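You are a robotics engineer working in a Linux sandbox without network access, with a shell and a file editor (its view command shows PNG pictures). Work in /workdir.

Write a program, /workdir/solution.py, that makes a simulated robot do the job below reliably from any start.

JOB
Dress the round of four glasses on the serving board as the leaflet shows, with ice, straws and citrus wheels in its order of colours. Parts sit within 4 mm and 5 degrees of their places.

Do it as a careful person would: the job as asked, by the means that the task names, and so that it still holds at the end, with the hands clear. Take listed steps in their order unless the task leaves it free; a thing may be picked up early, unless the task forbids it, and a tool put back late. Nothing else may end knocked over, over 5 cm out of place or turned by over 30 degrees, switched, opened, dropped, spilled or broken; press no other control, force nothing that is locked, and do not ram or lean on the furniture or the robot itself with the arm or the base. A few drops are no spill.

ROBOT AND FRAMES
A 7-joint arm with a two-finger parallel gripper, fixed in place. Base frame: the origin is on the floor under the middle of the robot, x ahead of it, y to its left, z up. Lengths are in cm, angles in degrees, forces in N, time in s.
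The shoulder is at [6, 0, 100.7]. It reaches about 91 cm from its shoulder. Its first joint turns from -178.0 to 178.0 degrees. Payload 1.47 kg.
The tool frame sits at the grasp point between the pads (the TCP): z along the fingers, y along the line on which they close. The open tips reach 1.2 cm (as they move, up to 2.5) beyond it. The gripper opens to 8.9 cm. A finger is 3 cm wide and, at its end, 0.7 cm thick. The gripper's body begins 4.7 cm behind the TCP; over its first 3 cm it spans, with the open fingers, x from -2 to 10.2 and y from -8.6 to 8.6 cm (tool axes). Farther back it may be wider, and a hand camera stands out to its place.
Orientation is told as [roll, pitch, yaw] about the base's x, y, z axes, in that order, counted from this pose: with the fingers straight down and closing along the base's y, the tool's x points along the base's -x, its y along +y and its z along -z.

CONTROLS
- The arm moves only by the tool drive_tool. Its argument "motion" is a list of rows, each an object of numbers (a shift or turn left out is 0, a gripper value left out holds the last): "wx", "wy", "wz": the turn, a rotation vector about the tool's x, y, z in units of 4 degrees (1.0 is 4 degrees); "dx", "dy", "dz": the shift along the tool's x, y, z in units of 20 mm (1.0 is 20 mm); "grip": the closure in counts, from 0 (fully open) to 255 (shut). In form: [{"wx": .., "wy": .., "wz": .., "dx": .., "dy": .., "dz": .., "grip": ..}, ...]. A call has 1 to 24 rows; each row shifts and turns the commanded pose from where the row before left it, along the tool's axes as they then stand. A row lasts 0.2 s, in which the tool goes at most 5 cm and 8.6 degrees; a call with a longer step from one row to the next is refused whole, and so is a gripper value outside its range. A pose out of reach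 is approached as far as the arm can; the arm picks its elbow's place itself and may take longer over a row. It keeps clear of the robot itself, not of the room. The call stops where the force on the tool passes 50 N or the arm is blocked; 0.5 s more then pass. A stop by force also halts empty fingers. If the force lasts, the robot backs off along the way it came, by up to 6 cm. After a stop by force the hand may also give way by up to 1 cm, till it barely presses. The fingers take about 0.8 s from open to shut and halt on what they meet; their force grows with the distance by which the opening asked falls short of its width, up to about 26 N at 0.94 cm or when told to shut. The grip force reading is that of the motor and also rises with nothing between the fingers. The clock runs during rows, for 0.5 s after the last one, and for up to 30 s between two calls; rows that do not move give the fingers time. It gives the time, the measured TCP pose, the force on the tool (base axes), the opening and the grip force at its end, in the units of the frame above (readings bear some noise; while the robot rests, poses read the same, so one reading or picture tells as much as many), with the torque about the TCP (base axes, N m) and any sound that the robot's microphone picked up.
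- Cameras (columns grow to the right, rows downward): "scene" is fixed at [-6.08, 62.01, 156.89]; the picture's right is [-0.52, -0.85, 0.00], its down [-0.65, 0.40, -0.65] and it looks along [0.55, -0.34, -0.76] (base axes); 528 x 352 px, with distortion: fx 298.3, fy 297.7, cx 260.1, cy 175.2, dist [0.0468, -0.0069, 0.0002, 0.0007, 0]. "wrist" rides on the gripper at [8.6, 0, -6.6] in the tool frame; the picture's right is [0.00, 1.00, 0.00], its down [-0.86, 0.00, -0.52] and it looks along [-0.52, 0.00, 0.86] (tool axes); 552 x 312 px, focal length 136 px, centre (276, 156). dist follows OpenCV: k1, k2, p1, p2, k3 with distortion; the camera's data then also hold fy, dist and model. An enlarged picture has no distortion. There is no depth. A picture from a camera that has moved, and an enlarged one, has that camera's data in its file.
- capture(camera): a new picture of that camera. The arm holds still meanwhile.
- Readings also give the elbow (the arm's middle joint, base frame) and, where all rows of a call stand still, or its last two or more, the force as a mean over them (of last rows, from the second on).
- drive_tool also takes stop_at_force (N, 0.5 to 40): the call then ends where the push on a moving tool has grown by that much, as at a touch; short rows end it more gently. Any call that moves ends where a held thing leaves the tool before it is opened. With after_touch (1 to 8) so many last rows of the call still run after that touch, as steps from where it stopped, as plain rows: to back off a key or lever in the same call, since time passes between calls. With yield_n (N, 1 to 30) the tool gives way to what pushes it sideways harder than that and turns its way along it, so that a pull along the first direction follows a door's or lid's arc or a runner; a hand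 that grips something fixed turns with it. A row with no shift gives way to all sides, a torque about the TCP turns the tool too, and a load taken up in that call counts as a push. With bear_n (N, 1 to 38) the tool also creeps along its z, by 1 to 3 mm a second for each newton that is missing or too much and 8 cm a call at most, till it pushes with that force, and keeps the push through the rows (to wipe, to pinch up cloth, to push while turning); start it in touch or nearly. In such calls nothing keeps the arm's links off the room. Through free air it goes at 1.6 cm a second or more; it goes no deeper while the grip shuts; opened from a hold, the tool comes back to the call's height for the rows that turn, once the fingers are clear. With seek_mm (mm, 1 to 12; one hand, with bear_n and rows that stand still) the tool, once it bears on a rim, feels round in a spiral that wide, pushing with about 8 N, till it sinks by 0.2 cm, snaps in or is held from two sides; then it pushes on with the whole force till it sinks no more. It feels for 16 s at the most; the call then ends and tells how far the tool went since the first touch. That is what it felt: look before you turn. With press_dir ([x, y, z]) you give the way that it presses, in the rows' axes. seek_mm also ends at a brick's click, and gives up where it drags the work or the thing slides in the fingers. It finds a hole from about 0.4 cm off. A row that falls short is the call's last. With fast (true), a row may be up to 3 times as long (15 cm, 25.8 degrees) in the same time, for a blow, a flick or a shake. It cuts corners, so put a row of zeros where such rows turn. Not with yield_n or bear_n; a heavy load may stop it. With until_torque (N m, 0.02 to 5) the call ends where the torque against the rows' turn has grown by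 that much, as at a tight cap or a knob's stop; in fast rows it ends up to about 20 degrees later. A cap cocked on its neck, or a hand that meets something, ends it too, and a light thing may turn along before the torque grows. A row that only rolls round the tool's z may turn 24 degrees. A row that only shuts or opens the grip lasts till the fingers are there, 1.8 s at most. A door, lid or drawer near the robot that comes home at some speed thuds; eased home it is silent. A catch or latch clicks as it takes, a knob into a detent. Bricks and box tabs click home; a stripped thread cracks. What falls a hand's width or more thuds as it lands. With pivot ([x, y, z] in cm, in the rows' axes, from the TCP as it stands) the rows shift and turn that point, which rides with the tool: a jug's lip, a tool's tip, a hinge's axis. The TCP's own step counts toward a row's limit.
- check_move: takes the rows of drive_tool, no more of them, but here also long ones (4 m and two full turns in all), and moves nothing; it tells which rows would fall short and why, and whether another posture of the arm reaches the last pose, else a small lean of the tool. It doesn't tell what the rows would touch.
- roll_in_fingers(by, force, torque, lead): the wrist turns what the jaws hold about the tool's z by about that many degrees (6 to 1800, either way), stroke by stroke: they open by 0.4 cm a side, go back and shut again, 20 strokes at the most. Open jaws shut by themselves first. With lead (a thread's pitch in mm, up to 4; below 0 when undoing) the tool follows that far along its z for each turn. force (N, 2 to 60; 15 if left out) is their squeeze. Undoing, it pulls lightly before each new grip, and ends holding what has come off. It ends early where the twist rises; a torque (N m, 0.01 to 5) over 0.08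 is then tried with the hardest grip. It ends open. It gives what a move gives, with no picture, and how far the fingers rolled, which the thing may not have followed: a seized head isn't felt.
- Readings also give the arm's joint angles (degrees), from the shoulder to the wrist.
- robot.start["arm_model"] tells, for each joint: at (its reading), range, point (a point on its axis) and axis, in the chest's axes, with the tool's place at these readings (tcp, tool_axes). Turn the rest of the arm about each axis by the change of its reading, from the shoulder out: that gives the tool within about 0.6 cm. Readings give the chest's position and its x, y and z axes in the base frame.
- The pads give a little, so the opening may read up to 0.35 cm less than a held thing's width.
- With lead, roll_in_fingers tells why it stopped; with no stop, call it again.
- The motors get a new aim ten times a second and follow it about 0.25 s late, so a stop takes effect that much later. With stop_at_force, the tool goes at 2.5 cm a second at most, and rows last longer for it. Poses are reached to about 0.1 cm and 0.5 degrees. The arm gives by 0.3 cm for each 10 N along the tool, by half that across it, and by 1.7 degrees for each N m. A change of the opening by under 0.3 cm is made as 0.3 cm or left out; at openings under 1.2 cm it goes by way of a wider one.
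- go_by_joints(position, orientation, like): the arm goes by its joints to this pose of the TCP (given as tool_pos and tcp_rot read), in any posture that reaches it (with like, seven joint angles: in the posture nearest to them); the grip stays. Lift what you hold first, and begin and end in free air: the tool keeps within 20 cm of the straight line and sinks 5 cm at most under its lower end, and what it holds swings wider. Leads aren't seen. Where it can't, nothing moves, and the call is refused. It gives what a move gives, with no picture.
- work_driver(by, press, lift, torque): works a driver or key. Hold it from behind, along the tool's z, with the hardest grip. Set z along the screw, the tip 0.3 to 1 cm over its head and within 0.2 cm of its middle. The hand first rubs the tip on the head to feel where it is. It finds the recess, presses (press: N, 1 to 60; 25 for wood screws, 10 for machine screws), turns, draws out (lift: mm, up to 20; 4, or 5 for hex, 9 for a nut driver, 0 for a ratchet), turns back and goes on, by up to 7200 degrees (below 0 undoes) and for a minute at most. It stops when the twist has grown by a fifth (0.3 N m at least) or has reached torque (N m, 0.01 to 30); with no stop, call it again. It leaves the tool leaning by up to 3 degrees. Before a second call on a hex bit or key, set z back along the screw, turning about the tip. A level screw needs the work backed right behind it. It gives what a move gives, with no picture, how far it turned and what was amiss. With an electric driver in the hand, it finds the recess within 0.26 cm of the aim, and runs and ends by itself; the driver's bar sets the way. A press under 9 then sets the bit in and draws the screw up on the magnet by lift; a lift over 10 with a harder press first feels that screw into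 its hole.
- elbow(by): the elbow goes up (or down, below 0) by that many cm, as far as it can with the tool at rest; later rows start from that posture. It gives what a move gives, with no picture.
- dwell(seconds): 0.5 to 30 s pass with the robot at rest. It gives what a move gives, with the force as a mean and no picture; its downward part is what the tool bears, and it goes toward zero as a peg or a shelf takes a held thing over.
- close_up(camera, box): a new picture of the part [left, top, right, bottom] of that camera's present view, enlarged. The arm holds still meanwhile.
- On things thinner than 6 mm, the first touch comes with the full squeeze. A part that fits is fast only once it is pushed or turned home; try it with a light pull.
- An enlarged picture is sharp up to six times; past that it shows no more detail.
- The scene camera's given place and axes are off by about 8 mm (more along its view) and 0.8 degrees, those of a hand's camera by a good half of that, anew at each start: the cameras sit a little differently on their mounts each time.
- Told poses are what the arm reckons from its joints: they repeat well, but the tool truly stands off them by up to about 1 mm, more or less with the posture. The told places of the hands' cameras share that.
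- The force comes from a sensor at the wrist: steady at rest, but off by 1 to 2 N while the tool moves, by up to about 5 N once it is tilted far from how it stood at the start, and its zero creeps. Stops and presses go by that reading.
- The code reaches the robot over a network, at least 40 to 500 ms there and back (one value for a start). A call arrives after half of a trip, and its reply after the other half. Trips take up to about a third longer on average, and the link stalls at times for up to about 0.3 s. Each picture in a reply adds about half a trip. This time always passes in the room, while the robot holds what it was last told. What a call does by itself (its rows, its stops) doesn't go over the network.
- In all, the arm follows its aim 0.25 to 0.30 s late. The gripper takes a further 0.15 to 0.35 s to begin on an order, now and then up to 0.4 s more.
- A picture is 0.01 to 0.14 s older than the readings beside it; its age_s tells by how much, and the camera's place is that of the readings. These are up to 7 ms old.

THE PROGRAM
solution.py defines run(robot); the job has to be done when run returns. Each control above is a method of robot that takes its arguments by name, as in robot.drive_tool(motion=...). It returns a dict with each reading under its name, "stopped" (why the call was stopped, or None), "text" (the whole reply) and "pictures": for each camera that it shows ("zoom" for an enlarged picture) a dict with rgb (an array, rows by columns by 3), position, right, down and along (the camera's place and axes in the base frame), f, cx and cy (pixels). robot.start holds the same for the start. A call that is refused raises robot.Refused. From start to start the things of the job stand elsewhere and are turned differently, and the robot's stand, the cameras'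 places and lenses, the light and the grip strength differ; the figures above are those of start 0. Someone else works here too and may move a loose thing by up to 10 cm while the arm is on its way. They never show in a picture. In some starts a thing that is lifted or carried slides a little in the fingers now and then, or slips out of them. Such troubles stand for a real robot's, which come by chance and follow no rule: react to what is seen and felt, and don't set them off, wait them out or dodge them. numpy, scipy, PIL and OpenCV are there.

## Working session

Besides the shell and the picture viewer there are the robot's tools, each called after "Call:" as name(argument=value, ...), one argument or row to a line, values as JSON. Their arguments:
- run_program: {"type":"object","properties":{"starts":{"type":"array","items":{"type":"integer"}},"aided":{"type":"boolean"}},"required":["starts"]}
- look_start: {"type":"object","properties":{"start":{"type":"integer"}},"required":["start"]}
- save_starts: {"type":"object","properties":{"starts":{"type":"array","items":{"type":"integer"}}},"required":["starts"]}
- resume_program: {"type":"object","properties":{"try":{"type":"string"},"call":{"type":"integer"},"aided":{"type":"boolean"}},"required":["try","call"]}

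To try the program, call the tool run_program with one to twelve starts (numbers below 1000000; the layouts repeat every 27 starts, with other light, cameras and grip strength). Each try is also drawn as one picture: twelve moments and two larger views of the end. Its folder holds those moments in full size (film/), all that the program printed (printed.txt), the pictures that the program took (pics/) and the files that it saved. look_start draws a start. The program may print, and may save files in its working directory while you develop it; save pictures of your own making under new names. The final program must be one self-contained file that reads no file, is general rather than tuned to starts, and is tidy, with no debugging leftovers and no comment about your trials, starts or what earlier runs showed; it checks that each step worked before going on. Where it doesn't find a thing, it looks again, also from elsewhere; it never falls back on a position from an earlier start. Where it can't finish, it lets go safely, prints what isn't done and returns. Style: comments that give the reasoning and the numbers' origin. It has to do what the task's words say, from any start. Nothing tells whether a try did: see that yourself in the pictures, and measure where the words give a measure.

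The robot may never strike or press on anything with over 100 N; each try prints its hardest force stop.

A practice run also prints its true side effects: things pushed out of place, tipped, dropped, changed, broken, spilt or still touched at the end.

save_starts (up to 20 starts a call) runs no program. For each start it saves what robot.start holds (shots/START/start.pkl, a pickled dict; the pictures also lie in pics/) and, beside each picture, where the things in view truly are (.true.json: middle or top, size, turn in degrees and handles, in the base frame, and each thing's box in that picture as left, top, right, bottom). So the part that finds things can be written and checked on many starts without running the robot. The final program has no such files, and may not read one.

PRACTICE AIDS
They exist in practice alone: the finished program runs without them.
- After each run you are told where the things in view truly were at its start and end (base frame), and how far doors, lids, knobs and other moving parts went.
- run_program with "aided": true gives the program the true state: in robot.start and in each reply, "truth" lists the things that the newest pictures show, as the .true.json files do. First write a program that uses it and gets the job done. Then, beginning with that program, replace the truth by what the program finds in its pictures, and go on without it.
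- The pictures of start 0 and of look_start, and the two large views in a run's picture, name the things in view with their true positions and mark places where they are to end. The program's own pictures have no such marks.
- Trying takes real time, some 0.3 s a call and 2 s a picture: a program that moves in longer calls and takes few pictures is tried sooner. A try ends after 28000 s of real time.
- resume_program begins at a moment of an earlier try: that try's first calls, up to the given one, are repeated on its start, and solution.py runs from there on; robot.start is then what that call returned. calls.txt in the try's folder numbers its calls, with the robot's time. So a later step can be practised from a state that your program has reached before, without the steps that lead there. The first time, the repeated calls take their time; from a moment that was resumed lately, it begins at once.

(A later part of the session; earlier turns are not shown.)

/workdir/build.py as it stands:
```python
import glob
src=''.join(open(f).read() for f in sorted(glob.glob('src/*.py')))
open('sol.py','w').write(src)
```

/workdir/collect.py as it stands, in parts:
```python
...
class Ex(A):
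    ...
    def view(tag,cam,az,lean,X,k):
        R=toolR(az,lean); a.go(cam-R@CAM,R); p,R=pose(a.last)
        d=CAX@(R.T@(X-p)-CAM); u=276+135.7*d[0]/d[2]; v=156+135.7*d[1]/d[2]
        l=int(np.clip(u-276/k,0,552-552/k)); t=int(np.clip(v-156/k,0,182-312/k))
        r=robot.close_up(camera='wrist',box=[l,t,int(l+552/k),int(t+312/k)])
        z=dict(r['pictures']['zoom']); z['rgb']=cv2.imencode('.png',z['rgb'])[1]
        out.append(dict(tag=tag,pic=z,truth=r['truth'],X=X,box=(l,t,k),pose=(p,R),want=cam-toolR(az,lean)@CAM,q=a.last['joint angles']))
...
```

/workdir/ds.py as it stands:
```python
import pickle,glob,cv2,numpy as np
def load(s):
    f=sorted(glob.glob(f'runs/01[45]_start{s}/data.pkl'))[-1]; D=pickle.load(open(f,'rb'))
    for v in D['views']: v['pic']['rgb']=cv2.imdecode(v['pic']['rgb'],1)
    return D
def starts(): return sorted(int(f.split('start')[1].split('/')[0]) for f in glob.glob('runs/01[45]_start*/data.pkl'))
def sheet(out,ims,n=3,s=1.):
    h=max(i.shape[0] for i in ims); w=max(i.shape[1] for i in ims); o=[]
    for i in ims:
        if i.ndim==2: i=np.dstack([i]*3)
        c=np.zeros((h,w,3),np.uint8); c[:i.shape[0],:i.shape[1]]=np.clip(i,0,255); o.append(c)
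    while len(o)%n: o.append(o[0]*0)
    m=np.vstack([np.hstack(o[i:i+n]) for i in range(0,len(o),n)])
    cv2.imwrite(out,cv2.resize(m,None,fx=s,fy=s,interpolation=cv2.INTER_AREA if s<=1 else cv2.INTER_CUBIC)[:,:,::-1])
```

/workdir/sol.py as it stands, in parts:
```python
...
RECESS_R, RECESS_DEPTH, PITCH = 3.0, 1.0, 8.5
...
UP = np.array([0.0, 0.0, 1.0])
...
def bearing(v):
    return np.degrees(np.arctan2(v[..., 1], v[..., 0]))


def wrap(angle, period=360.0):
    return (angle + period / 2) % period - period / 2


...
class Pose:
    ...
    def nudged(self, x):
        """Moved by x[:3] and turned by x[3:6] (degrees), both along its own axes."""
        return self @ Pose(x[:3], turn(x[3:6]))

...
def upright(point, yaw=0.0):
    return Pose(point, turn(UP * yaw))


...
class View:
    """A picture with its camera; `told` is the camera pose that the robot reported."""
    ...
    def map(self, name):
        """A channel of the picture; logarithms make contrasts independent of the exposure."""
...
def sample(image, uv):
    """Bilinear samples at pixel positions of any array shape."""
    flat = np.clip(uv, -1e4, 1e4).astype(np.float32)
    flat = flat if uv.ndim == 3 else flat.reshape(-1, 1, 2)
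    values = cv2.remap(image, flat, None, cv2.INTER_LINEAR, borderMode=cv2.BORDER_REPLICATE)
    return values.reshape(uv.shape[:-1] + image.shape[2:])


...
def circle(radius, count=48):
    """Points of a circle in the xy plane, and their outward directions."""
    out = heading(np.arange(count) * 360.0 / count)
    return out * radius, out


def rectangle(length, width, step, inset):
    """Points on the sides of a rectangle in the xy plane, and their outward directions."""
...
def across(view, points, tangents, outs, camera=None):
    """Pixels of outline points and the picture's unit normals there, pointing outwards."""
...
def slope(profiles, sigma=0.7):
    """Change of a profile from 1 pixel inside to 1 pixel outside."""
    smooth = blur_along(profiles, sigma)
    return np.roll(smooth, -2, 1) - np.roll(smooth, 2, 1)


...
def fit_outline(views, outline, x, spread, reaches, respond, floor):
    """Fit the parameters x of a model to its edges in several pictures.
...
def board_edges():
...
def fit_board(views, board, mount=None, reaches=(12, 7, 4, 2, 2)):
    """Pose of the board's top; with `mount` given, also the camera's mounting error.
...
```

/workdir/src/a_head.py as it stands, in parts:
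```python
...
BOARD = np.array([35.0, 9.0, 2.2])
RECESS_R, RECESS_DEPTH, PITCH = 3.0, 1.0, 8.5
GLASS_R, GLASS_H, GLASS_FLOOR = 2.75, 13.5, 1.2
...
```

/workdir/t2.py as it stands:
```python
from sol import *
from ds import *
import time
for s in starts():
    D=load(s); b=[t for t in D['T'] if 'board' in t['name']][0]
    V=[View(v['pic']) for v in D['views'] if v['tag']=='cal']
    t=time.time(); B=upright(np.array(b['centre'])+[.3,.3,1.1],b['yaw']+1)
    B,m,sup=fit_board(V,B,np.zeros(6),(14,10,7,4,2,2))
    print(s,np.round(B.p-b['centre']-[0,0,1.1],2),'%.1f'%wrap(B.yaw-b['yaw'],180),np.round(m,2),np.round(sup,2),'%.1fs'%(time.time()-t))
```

```bash
cd /workdir && cat > t3.py <<'E'
from sol import *
import sol
from ds import *
ims=[]
for s in sorted(set(starts())):
    D=load(s); b=[t for t in D['T'] if 'board' in t['name']][0]
    V=[View(v['pic']) for v in D['views'] if v['tag']=='cal']
    if len(V)<5: continue
    B0=upright(np.array(b['centre'])+[0,0,1.1],b['yaw'])
    B,m,sup=fit_board(V,B0,np.zeros(6),(14,10,7,4,2,2))
    ring,ro=circle(1,32); _,outs,is_side=board_edges()
    def model(g):
        sides,so=rectangle(35,9,0.6,0.6); clear=np.abs(sides[:,0])>3.5
        sides=sides+so*[g[2],g[3],0]
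        return np.vstack([ring*(3+g[0])+[(8.5+g[1])*(i-1.5),0,0] for i in range(4)]+[sides[clear]])
    def outline(x,view):
        pose=upright(B.p+x[:3],B.yaw+x[3]); cam=view.told.nudged(x[4:10])
        w,out=pose(model(x[10:])),outs@pose.R.T
        facing=((cam.p-w)*out).sum(1)
        uv,n=across(view,w,np.cross(UP,out),out,cam)
        return uv,n,~is_side|(facing<1.0)
    x,sup2=fit_outline(V,outline,np.r_[np.zeros(4),m,np.zeros(4)],np.array([9,9,3,30]+[1.]*6+[1]*4),(4,3,2,2),lambda v,uv:slope(sample(v.map('light'),uv)),.04)
    print(s,np.round(B.p+x[:3]-B0.p,2),np.round(x[4:10],2),np.round(x[10:],3),np.round(sup2,2))
    if s in(0,9):
        for v in V[:4]:
            k=2;im=cv2.resize(v.rgb,None,fx=k,fy=k,interpolation=cv2.INTER_CUBIC); uv,n,use=outline(x,v)
            for p in uv[use]: cv2.circle(im,tuple(np.round(((p+.5)*k-.5)*16).astype(int)),12,(0,255,0),-1,cv2.LINE_AA,4)
            ims.append(im[100:520,100:1000])
sheet('v/a.png',ims,2,1)
E
python3 t3.py
```

```text
0 [ 0.15 -0.02 -0.13] [0.47 0.15 0.01 0.11 0.09 0.55] [-0.122  0.003  0.015  0.046] [0.8  0.76 0.82 0.8  0.91 0.84 0.92]
1 [ 0.02 -0.06  0.02] [ 0.61  0.05 -0.35  0.42 -0.02  0.36] [-0.091  0.035  0.077  0.061] [0.83 0.75 0.89 0.81 1.   0.94 0.94]
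2 [-0.01  0.04 -0.1 ] [ 0.4  -0.36 -0.26 -0.44  0.44 -0.07] [-0.129 -0.008 -0.018  0.043] [0.63 0.71 0.93 0.77 0.97 0.87 0.87]
3 [-0.04  0.04 -0.07] [ 0.06  0.15 -0.35 -0.41  0.09 -0.24] [-0.12  -0.002 -0.01   0.03 ] [0.76 0.78 0.8  0.75 0.9 ]
6 [ 0.07 -0.04 -0.03] [ 0.19  0.26 -0.4   0.06  0.29 -0.01] [-0.121 -0.002  0.004  0.061] [0.84 0.73 0.97 0.78 0.96 0.86 0.9 ]
8 [ 0.08  0.01 -0.05] [ 0.01 -0.22 -0.47 -0.67 -0.05 -0.02] [-0.092  0.022  0.055  0.074] [0.79 0.73 0.99 0.85 0.91 0.86 0.91]
9 [-0.18  0.07 -0.03] [ 0.03 -0.37  0.2   0.25  0.15 -0.04] [-0.099  0.003  0.018  0.024] [0.84 0.78 0.87 0.81 0.97 0.62 0.94]
11 [-0.06  0.05 -0.2 ] [0.06 0.25 0.32 0.65 0.03 0.3 ] [-0.114 -0.01  -0.007  0.05 ] [0.77 0.77 0.96 0.81 1.   0.91 0.94]
12 [ 0.01 -0.08 -0.1 ] [-0.15  0.14 -0.04  0.   -1.02  0.34] [-0.079  0.044  0.091  0.088] [0.84 0.69 0.95 0.77 0.93 0.71 0.84]
13 [ 0.02  0.04 -0.14] [ 0.22  0.45  0.04  0.23  0.03 -0.21] [-0.097  0.004  0.028  0.055] [0.84 0.72 0.96 0.84 0.97 0.92 0.89]
16 [ 0.01 -0.02 -0.13] [-0.31  0.43 -0.41 -0.06  0.32 -0.05] [-0.137 -0.029 -0.039  0.05 ] [0.71 0.72 0.84 0.74 0.89 0.88 0.92]
17 [ 0.12  0.02 -0.09] [ 0.3   0.12  0.24 -0.88 -0.34  0.15] [-0.109 -0.011 -0.018  0.039] [0.71 0.73 0.77 0.76 0.86 0.83 0.92]
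19 [ 0.17 -0.07 -0.03] [ 0.16  0.08  0.11  0.28 -0.58 -0.21] [-0.122  0.022  0.067  0.075] [0.77 0.72 0.79 0.79 0.98 0.88 0.89]
```

View /workdir/v/a.png

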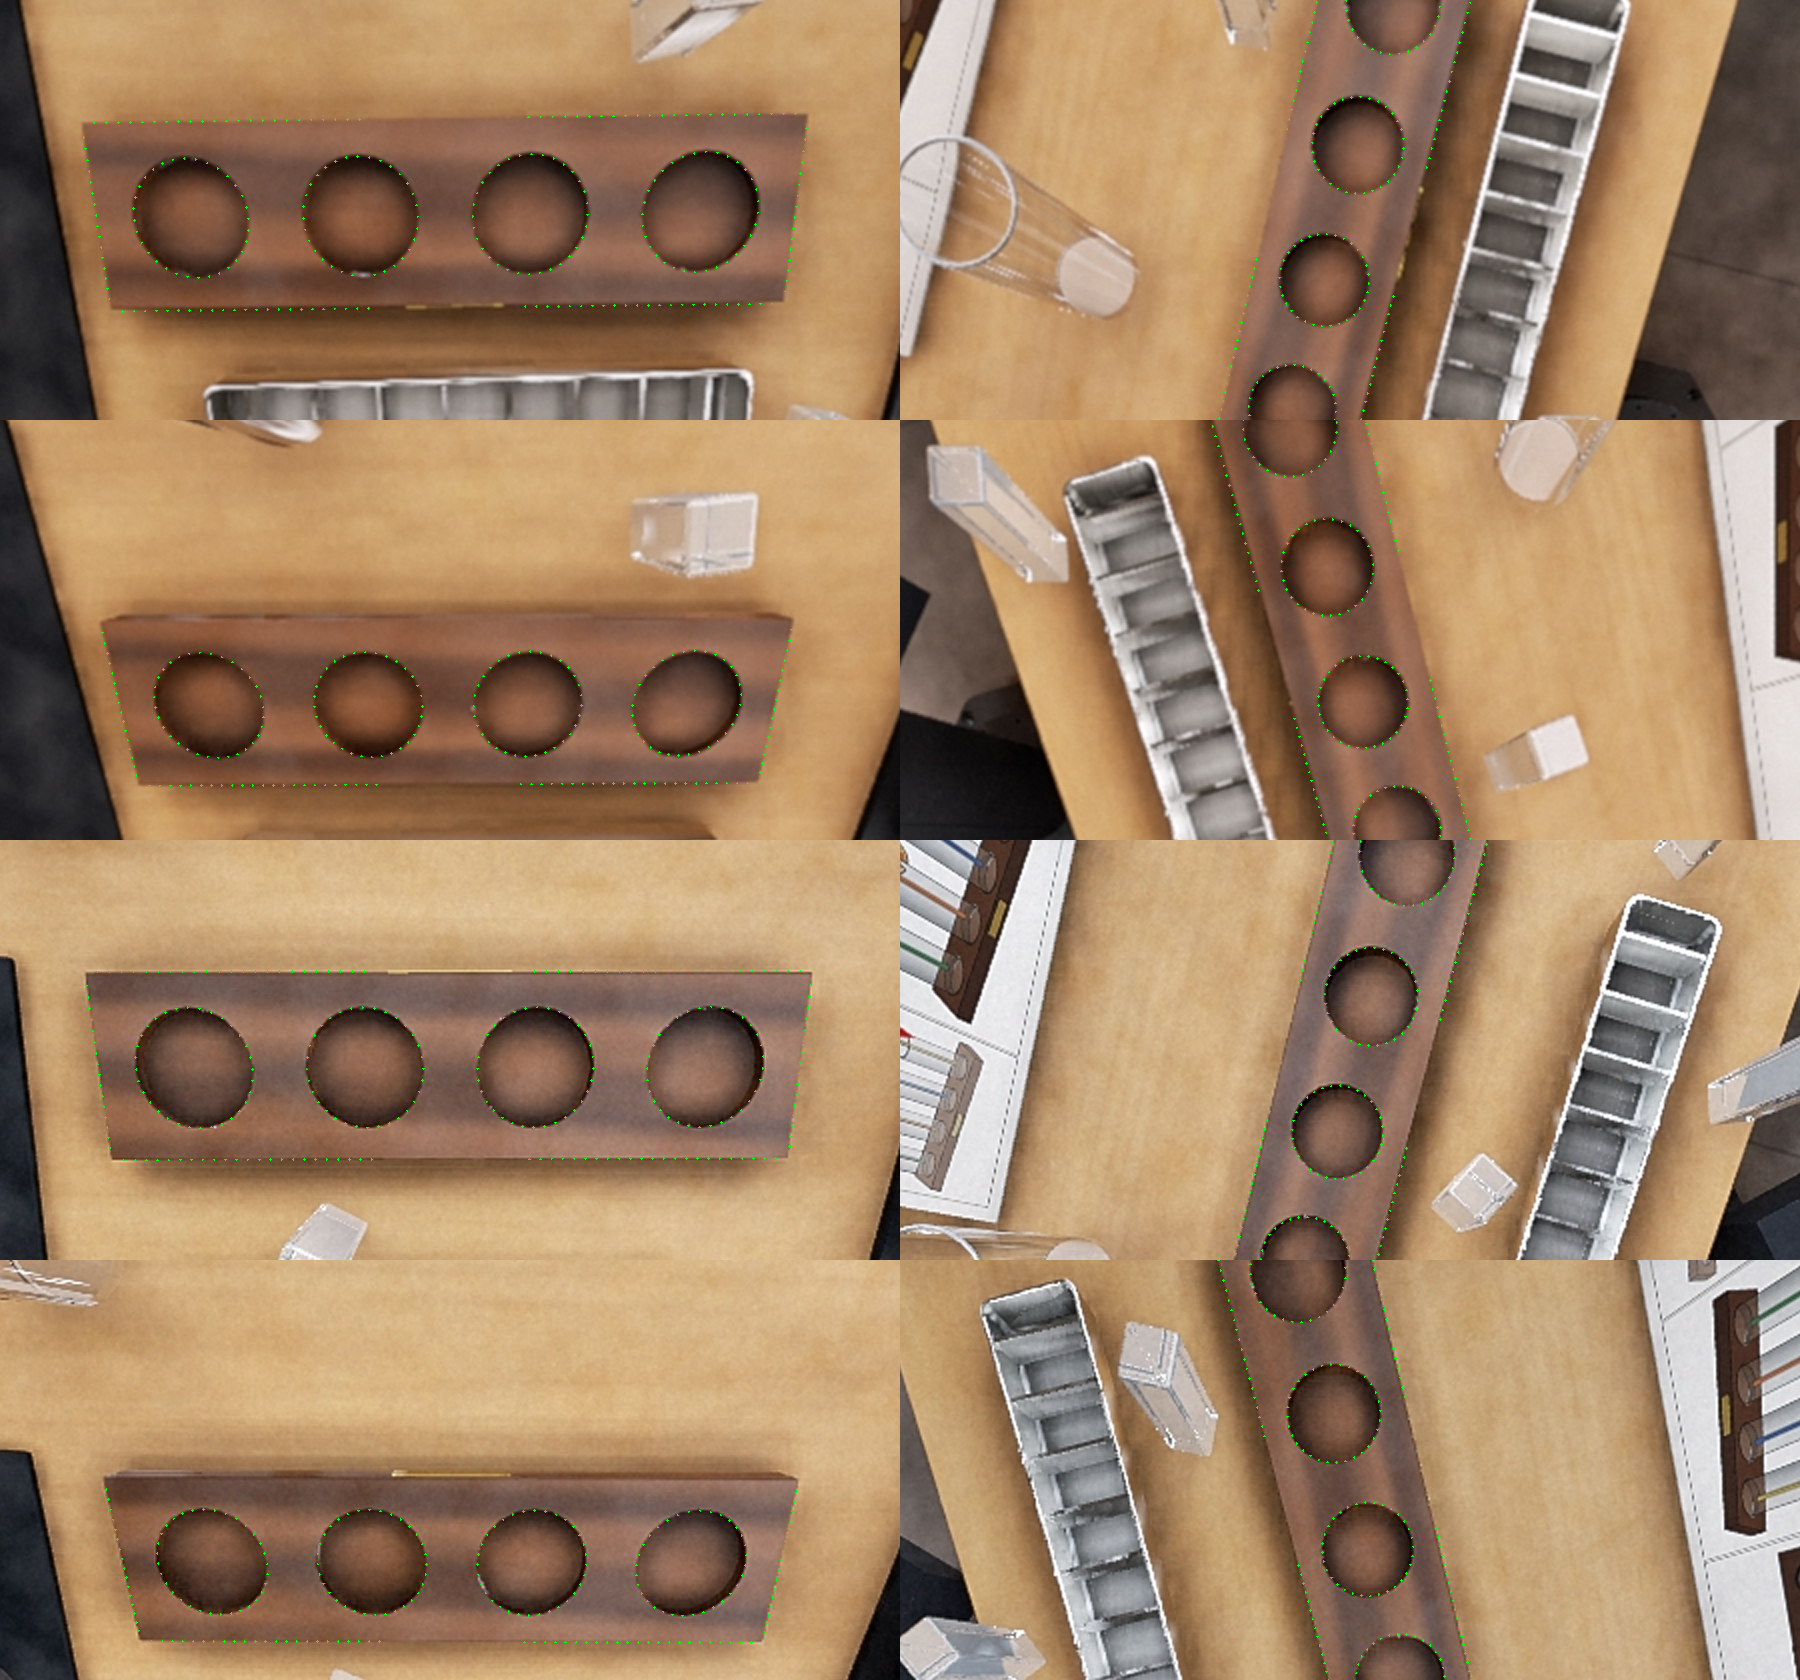

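```bash
cd /workdir && sed -i 's/^BOARD = .*/BOARD = np.array([35.0, 9.1, 2.2])/; s/RECESS_R, RECESS_DEPTH, PITCH = 3.0/RECESS_R, RECESS_DEPTH, PITCH = 2.9/' src/a_head.py && sed -i 's/^def starts.*/def starts(): return sorted(set(int(f.split("start")[1].split("\/")[0]) for f in glob.glob("runs\/015_start*\/data.pkl")))/' ds.py && python3 build.py && python3 t2.py && python3 -c "
from ds import *
ims=[]
for s in (2,8,11):
    ims+=[v['pic']['rgb'] for v in load(s)['views'] if v['tag'] in('survey','leaf')]
sheet('v/a.png',ims,3,1)
"
```

```text
0 [ 0.15 -0.02 -0.13] -0.2 [0.49 0.14 0.   0.1  0.07 0.54] [0.79 0.75 0.82 0.8  0.91 0.84 0.92] 0.3s
1 [ 0.03 -0.06 -0.02] -0.4 [ 0.61 -0.01 -0.18  0.42  0.    0.32] [0.83 0.75 0.88 0.81 1.   0.93 0.93] 0.3s
2 [-0.01  0.04 -0.07] -0.2 [ 0.39 -0.33 -0.34 -0.44  0.45 -0.04] [0.61 0.71 0.92 0.76 0.97 0.87 0.87] 0.3s
6 [ 0.07 -0.04 -0.03] 0.2 [ 0.2   0.27 -0.42  0.06  0.29 -0.  ] [0.84 0.73 0.96 0.77 0.96 0.86 0.9 ] 0.2s
8 [ 0.09  0.01 -0.06] -0.2 [ 0.02 -0.24 -0.36 -0.65 -0.06 -0.04] [0.77 0.73 0.99 0.83 0.91 0.86 0.91] 0.3s
9 [-0.19  0.07 -0.05] 0.1 [ 0.06 -0.38  0.22  0.25  0.11 -0.06] [0.84 0.78 0.87 0.81 0.96 0.61 0.95] 0.3s
11 [-0.06  0.05 -0.18] 0.2 [0.07 0.26 0.27 0.64 0.02 0.3 ] [0.76 0.76 0.97 0.81 1.   0.91 0.93] 0.3s
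12 [ 0.02 -0.08 -0.12] 0.2 [-0.16  0.08  0.16  0.01 -1.    0.3 ] [0.81 0.71 0.95 0.76 0.93 0.63 0.84] 0.3s
13 [ 0.02  0.04 -0.15] -0.1 [ 0.21  0.43  0.08  0.22  0.04 -0.22] [0.84 0.72 0.96 0.83 0.97 0.93 0.89] 0.3s
16 [ 0.01 -0.02 -0.09] -0.0 [-0.26  0.47 -0.57 -0.07  0.25 -0.05] [0.71 0.71 0.81 0.74 0.89 0.88 0.92] 0.3s
17 [ 0.11  0.02 -0.08] 0.4 [ 0.3   0.15  0.19 -0.87 -0.34  0.15] [0.71 0.73 0.77 0.76 0.87 0.83 0.92] 0.3s
19 [ 0.17 -0.06 -0.04] -0.4 [ 0.14  0.06  0.19  0.29 -0.55 -0.21] [0.75 0.71 0.79 0.78 0.97 0.88 0.88] 0.3s
```

View /workdir/v/a.png

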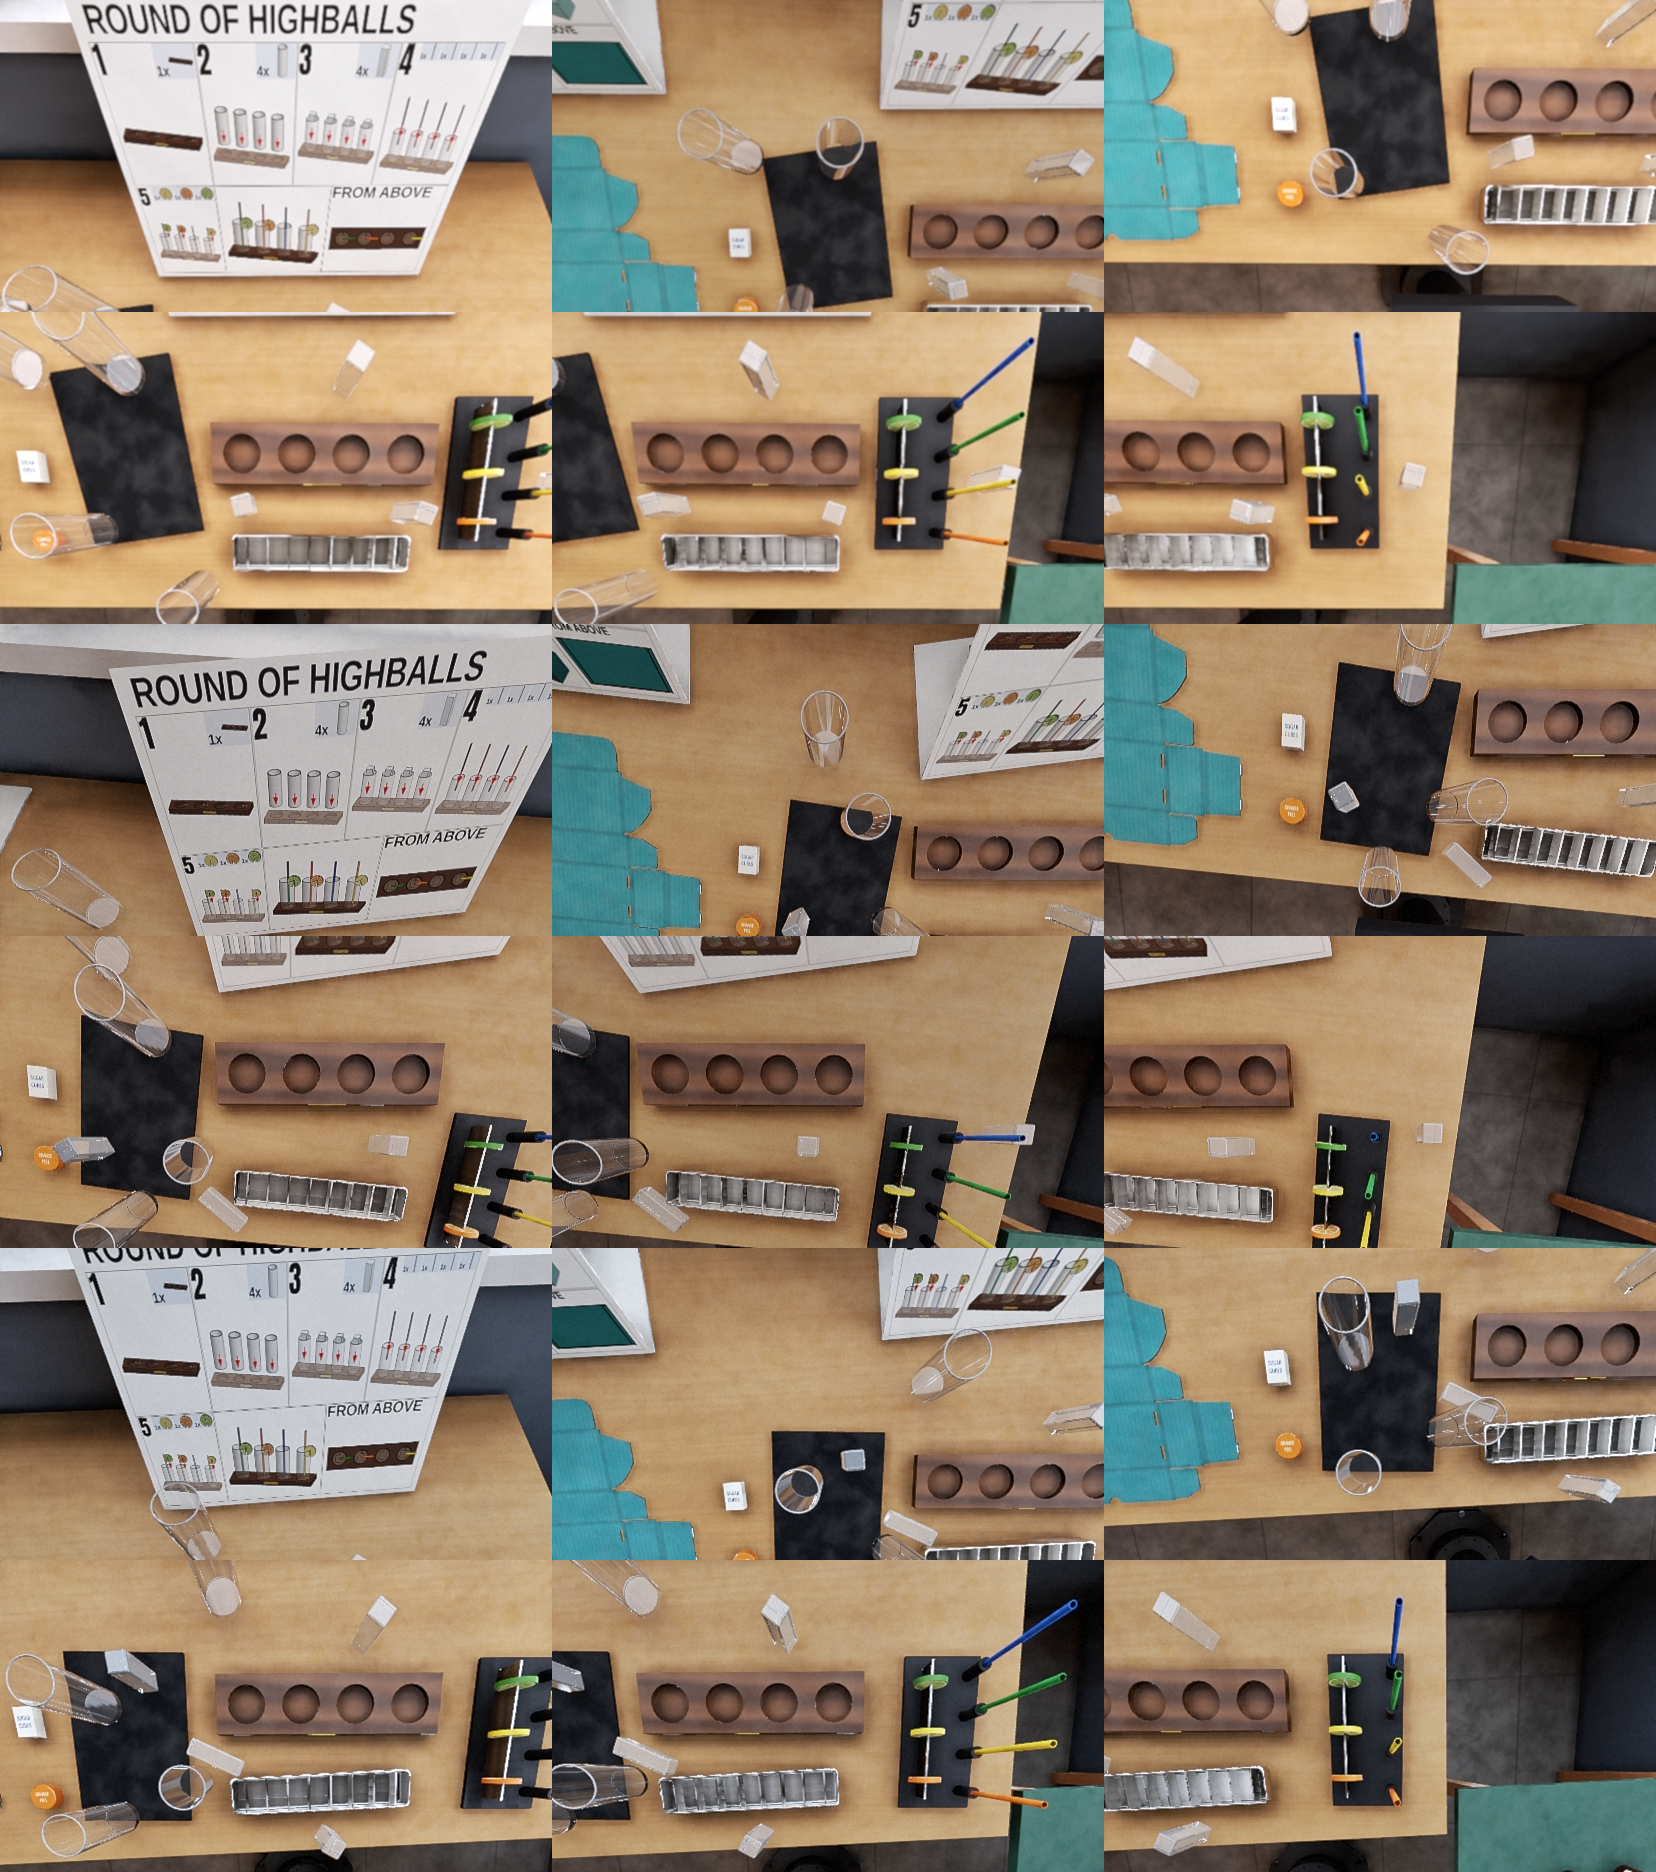

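```bash
cd /workdir && ls runs/ | tr '\n' ' '; echo; for d in runs/006_start4 runs/012_start18 runs/013_start18; do ls $d/pics/*zoom*.png | wc -l; done; python3 -c "
from ds import *
import glob
f=sorted(glob.glob('runs/006_start4/pics/*zoom*.png')); print([x[-12:-9] for x in f])
sheet('v/a.png',[cv2.imread(x)[:,:,::-1] for x in f[:24]],4,.85)
"
```

```text
002_start1 003_start0 004_start4 005_start4 006_start4 007_start4 008_start14 009_start18 010_start18 011_start18 012_start18 013_start18 014_start1 014_start3 015_start0 015_start1 015_start11 015_start12 015_start13 015_start16 015_start17 015_start19 015_start2 015_start6 015_start8 015_start9 
24
13
15
['015', '016', '037', '038', '059', '060', '082', '083', '097', '105', '111', '118', '125', '133', '138', '145', '152', '160', '165', '172', '179', '186', '191', '198']
```

View /workdir/v/a.png

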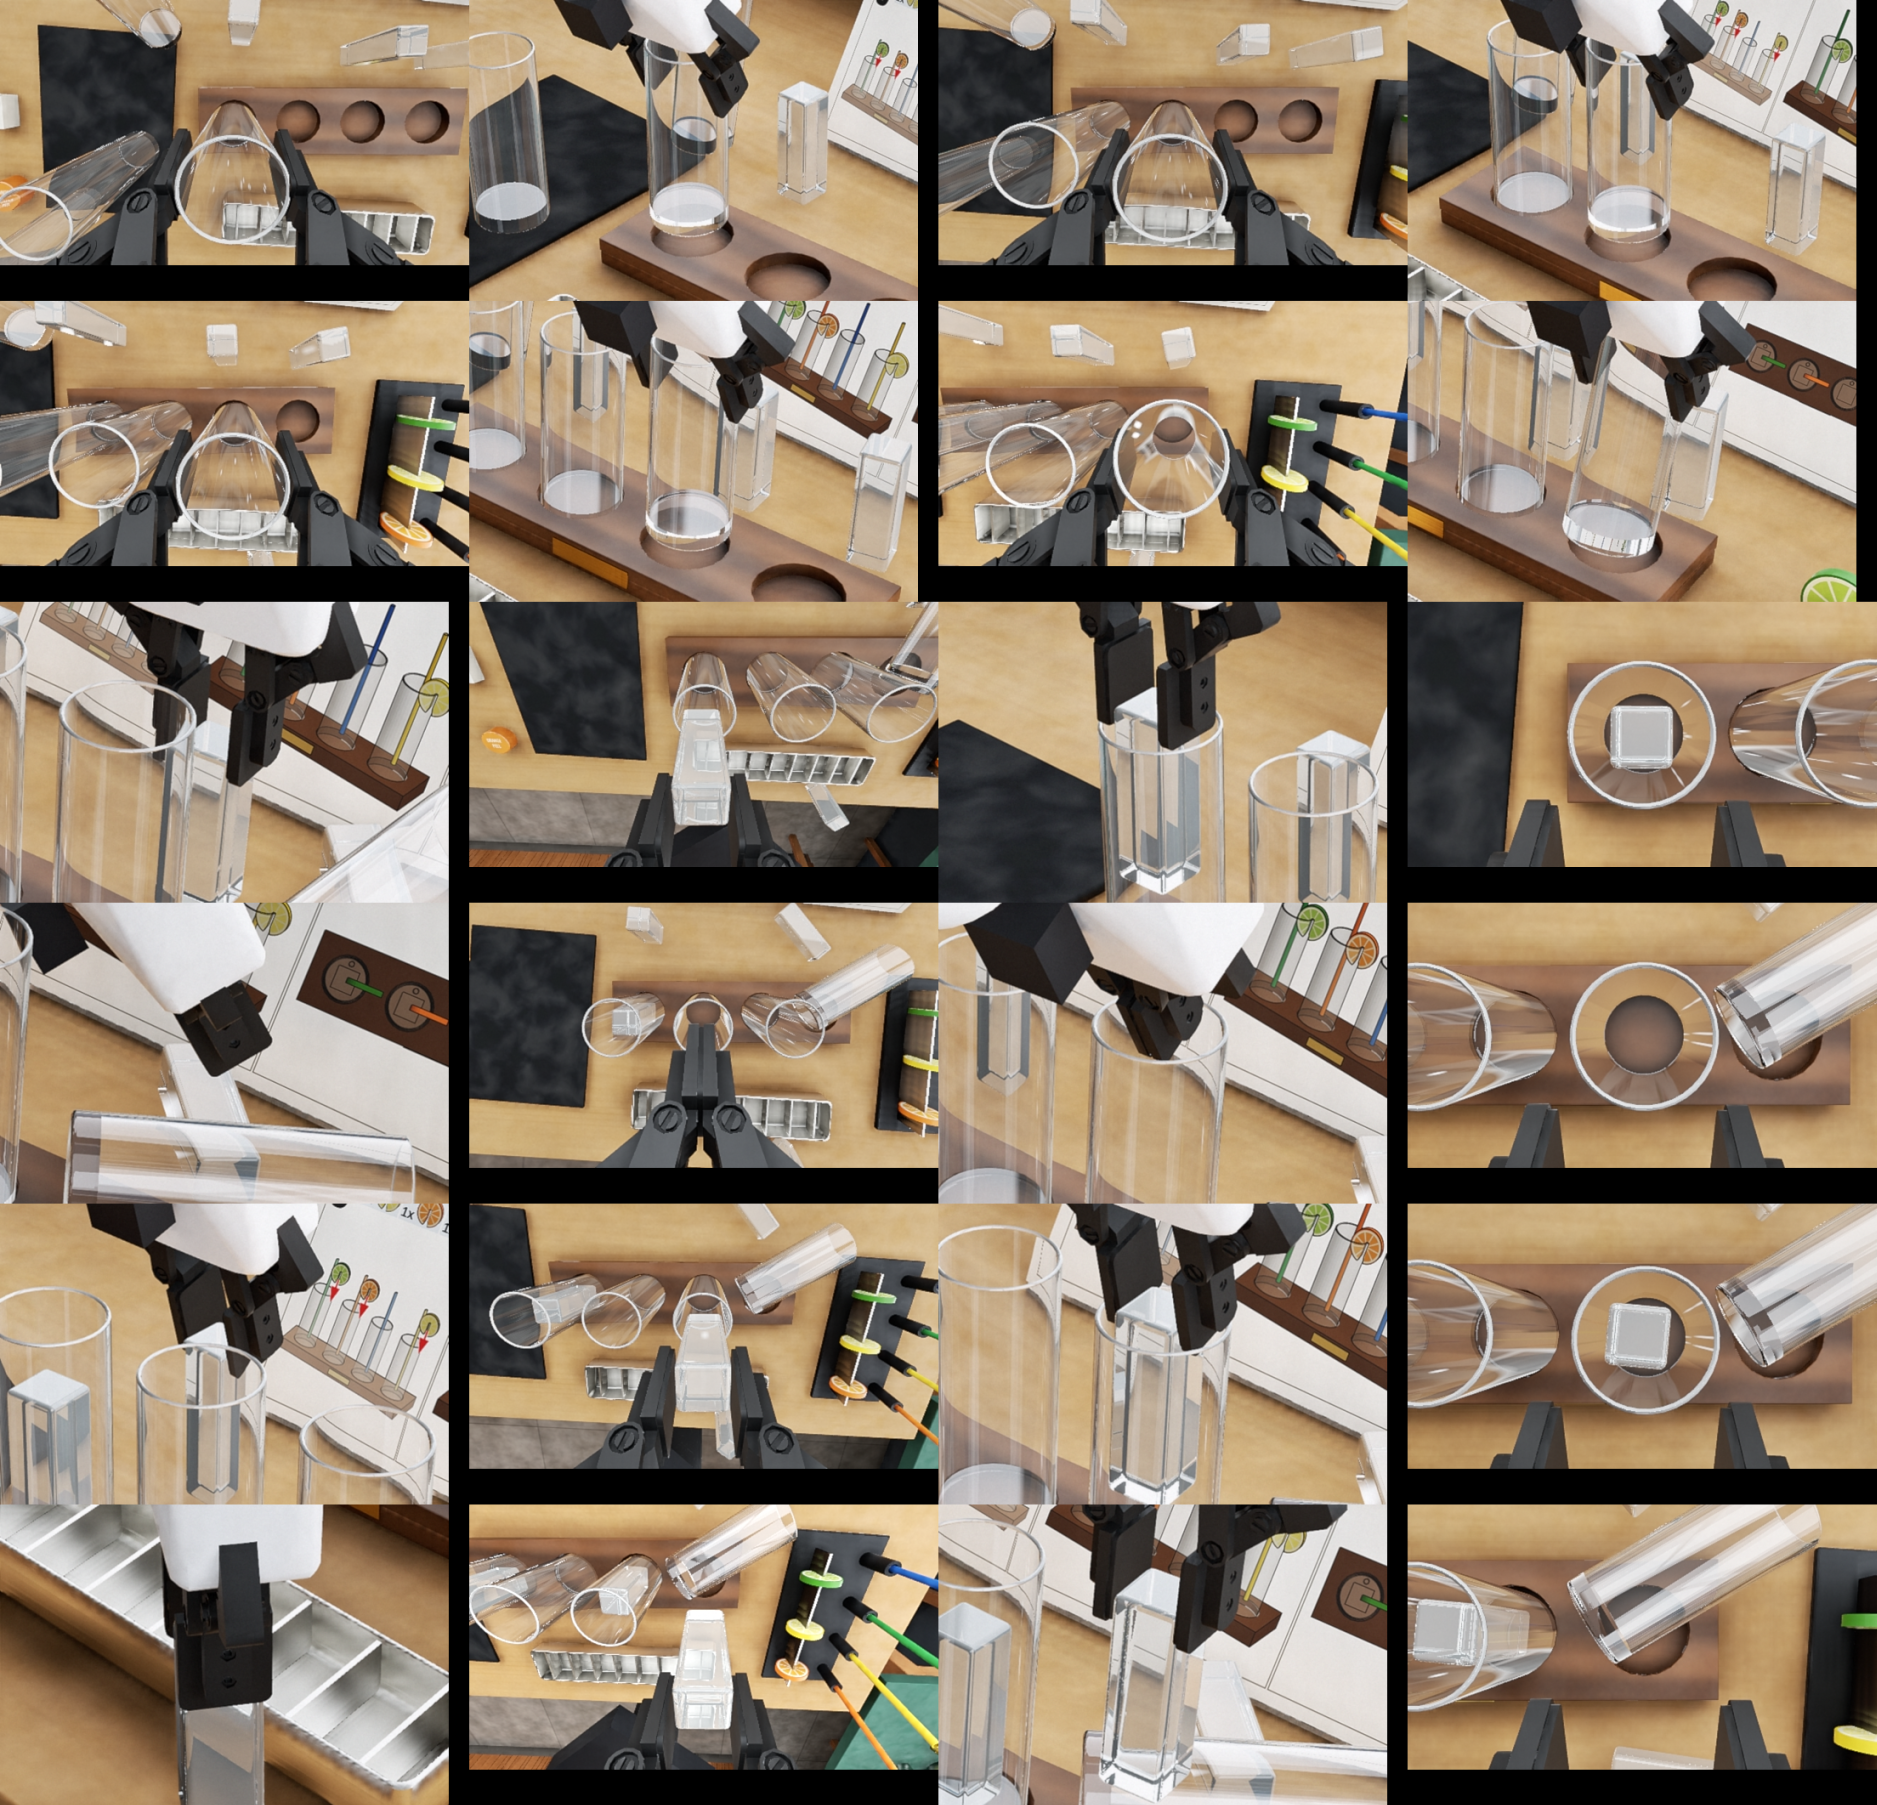

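```bash
cd /workdir
python3 - <<'E'
from sol import *
from ds import *
import json
for s in range(20):
    T=json.load(open(f'shots/{s}/pics/000_scene.true.json'))['things']
    f=lambda n:[round(np.hypot(t['centre'][0]-6,t['centre'][1])) for t in T if n in t['name']]
    w=[t for t in T if 'lime' in t['name']]
    print(s,'wheel',f('wheel'),'straw',f('straw'),'ice',f('ice b'),'gl',f('glass'),'b',f('board'),[round(wrap(t['yaw']-bearing(np.array(t['centre'])-[6,0,0]),180)) for t in w])
for s in starts():
    D=load(s); 
    for i,v in enumerate(D['views']):
        for t in v['truth']:
            c=[np.linalg.norm(np.array(t['centre'])-u['centre']) for u in D['T'] if u['name']==t['name']]
            if c and min(c)>.3: print('moved?',s,i,v['tag'],t['name'],t['centre'],t['tilt'],round(min(c),1)); break
        else: continue
        break
E
```

```text
0 wheel [67, 55, 61] straw [67, 58, 72, 62] ice [54, 47, 34, 62] gl [46, 76, 66, 59] b [52] [-62]
1 wheel [63, 51, 57] straw [63, 53, 68, 58] ice [51, 37, 43, 52] gl [74, 62, 64, 82] b [62] [-67]
2 wheel [57, 46, 51] straw [58, 50, 63, 54] ice [55, 36, 41, 60] gl [68, 26, 43, 60] b [45] [-56]
3 wheel [66, 54, 60] straw [66, 57, 71, 62] ice [42, 41, 45, 63] gl [59, 65, 54, 71] b [52] [-62]
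4 wheel [62, 49, 56] straw [62, 52, 67, 57] ice [64, 65, 68, 35] gl [42, 54, 57, 72] b [55] [-68]
5 wheel [65, 53, 59] straw [66, 56, 70, 61] ice [31, 41, 47, 36] gl [54, 37, 45, 25] b [46] [-62]
6 wheel [63, 51, 57] straw [63, 54, 68, 58] ice [47, 54, 44, 26] gl [43, 50, 55, 56] b [42] [-63]
7 wheel [69, 57, 63] straw [69, 60, 74, 64] ice [69, 49, 47, 49] gl [53, 65, 73, 55] b [55] [-60]
8 wheel [54, 44, 49] straw [56, 49, 60, 52] ice [44, 41, 24, 67] gl [34, 65, 29, 53] b [49] [-47]
9 wheel [60, 47, 53] straw [59, 48, 64, 53] ice [37, 50, 27, 44] gl [70, 55, 46, 63] b [52] [-72]
10 wheel [71, 60, 66] straw [72, 63, 77, 68] ice [41, 55, 47, 40] gl [65, 56, 66, 47] b [57] [-58]
11 wheel [64, 50, 57] straw [62, 52, 68, 57] ice [72, 38, 68, 57] gl [55, 78, 59, 73] b [59] [-73]
12 wheel [51, 41, 46] straw [53, 45, 57, 48] ice [23, 35, 24, 42] gl [42, 50, 66, 69] b [48] [-55]
13 wheel [63, 51, 57] straw [63, 54, 68, 59] ice [52, 68, 42, 48] gl [74, 86, 56, 65] b [59] [-60]
14 wheel [68, 57, 62] straw [69, 59, 74, 64] ice [42, 56, 29, 52] gl [39, 41, 58, 62] b [45] [-61]
15 wheel [65, 53, 59] straw [65, 55, 70, 60] ice [72, 42, 40, 39] gl [47, 59, 64, 73] b [59] [-66]
16 wheel [66, 53, 59] straw [65, 54, 70, 59] ice [70, 41, 66, 64] gl [38, 74, 65, 74] b [49] [-73]
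17 wheel [63, 53, 58] straw [65, 57, 69, 61] ice [67, 73, 41, 41] gl [50, 64, 82, 68] b [56] [-52]
18 wheel [62, 55, 59] straw [66, 61, 69, 64] ice [42, 39, 53, 20] gl [25, 42, 57, 53] b [46] [-35]
19 wheel [63, 52, 58] straw [64, 56, 69, 60] ice [70, 70, 55, 76] gl [86, 68, 43, 50] b [56] [-57]
```

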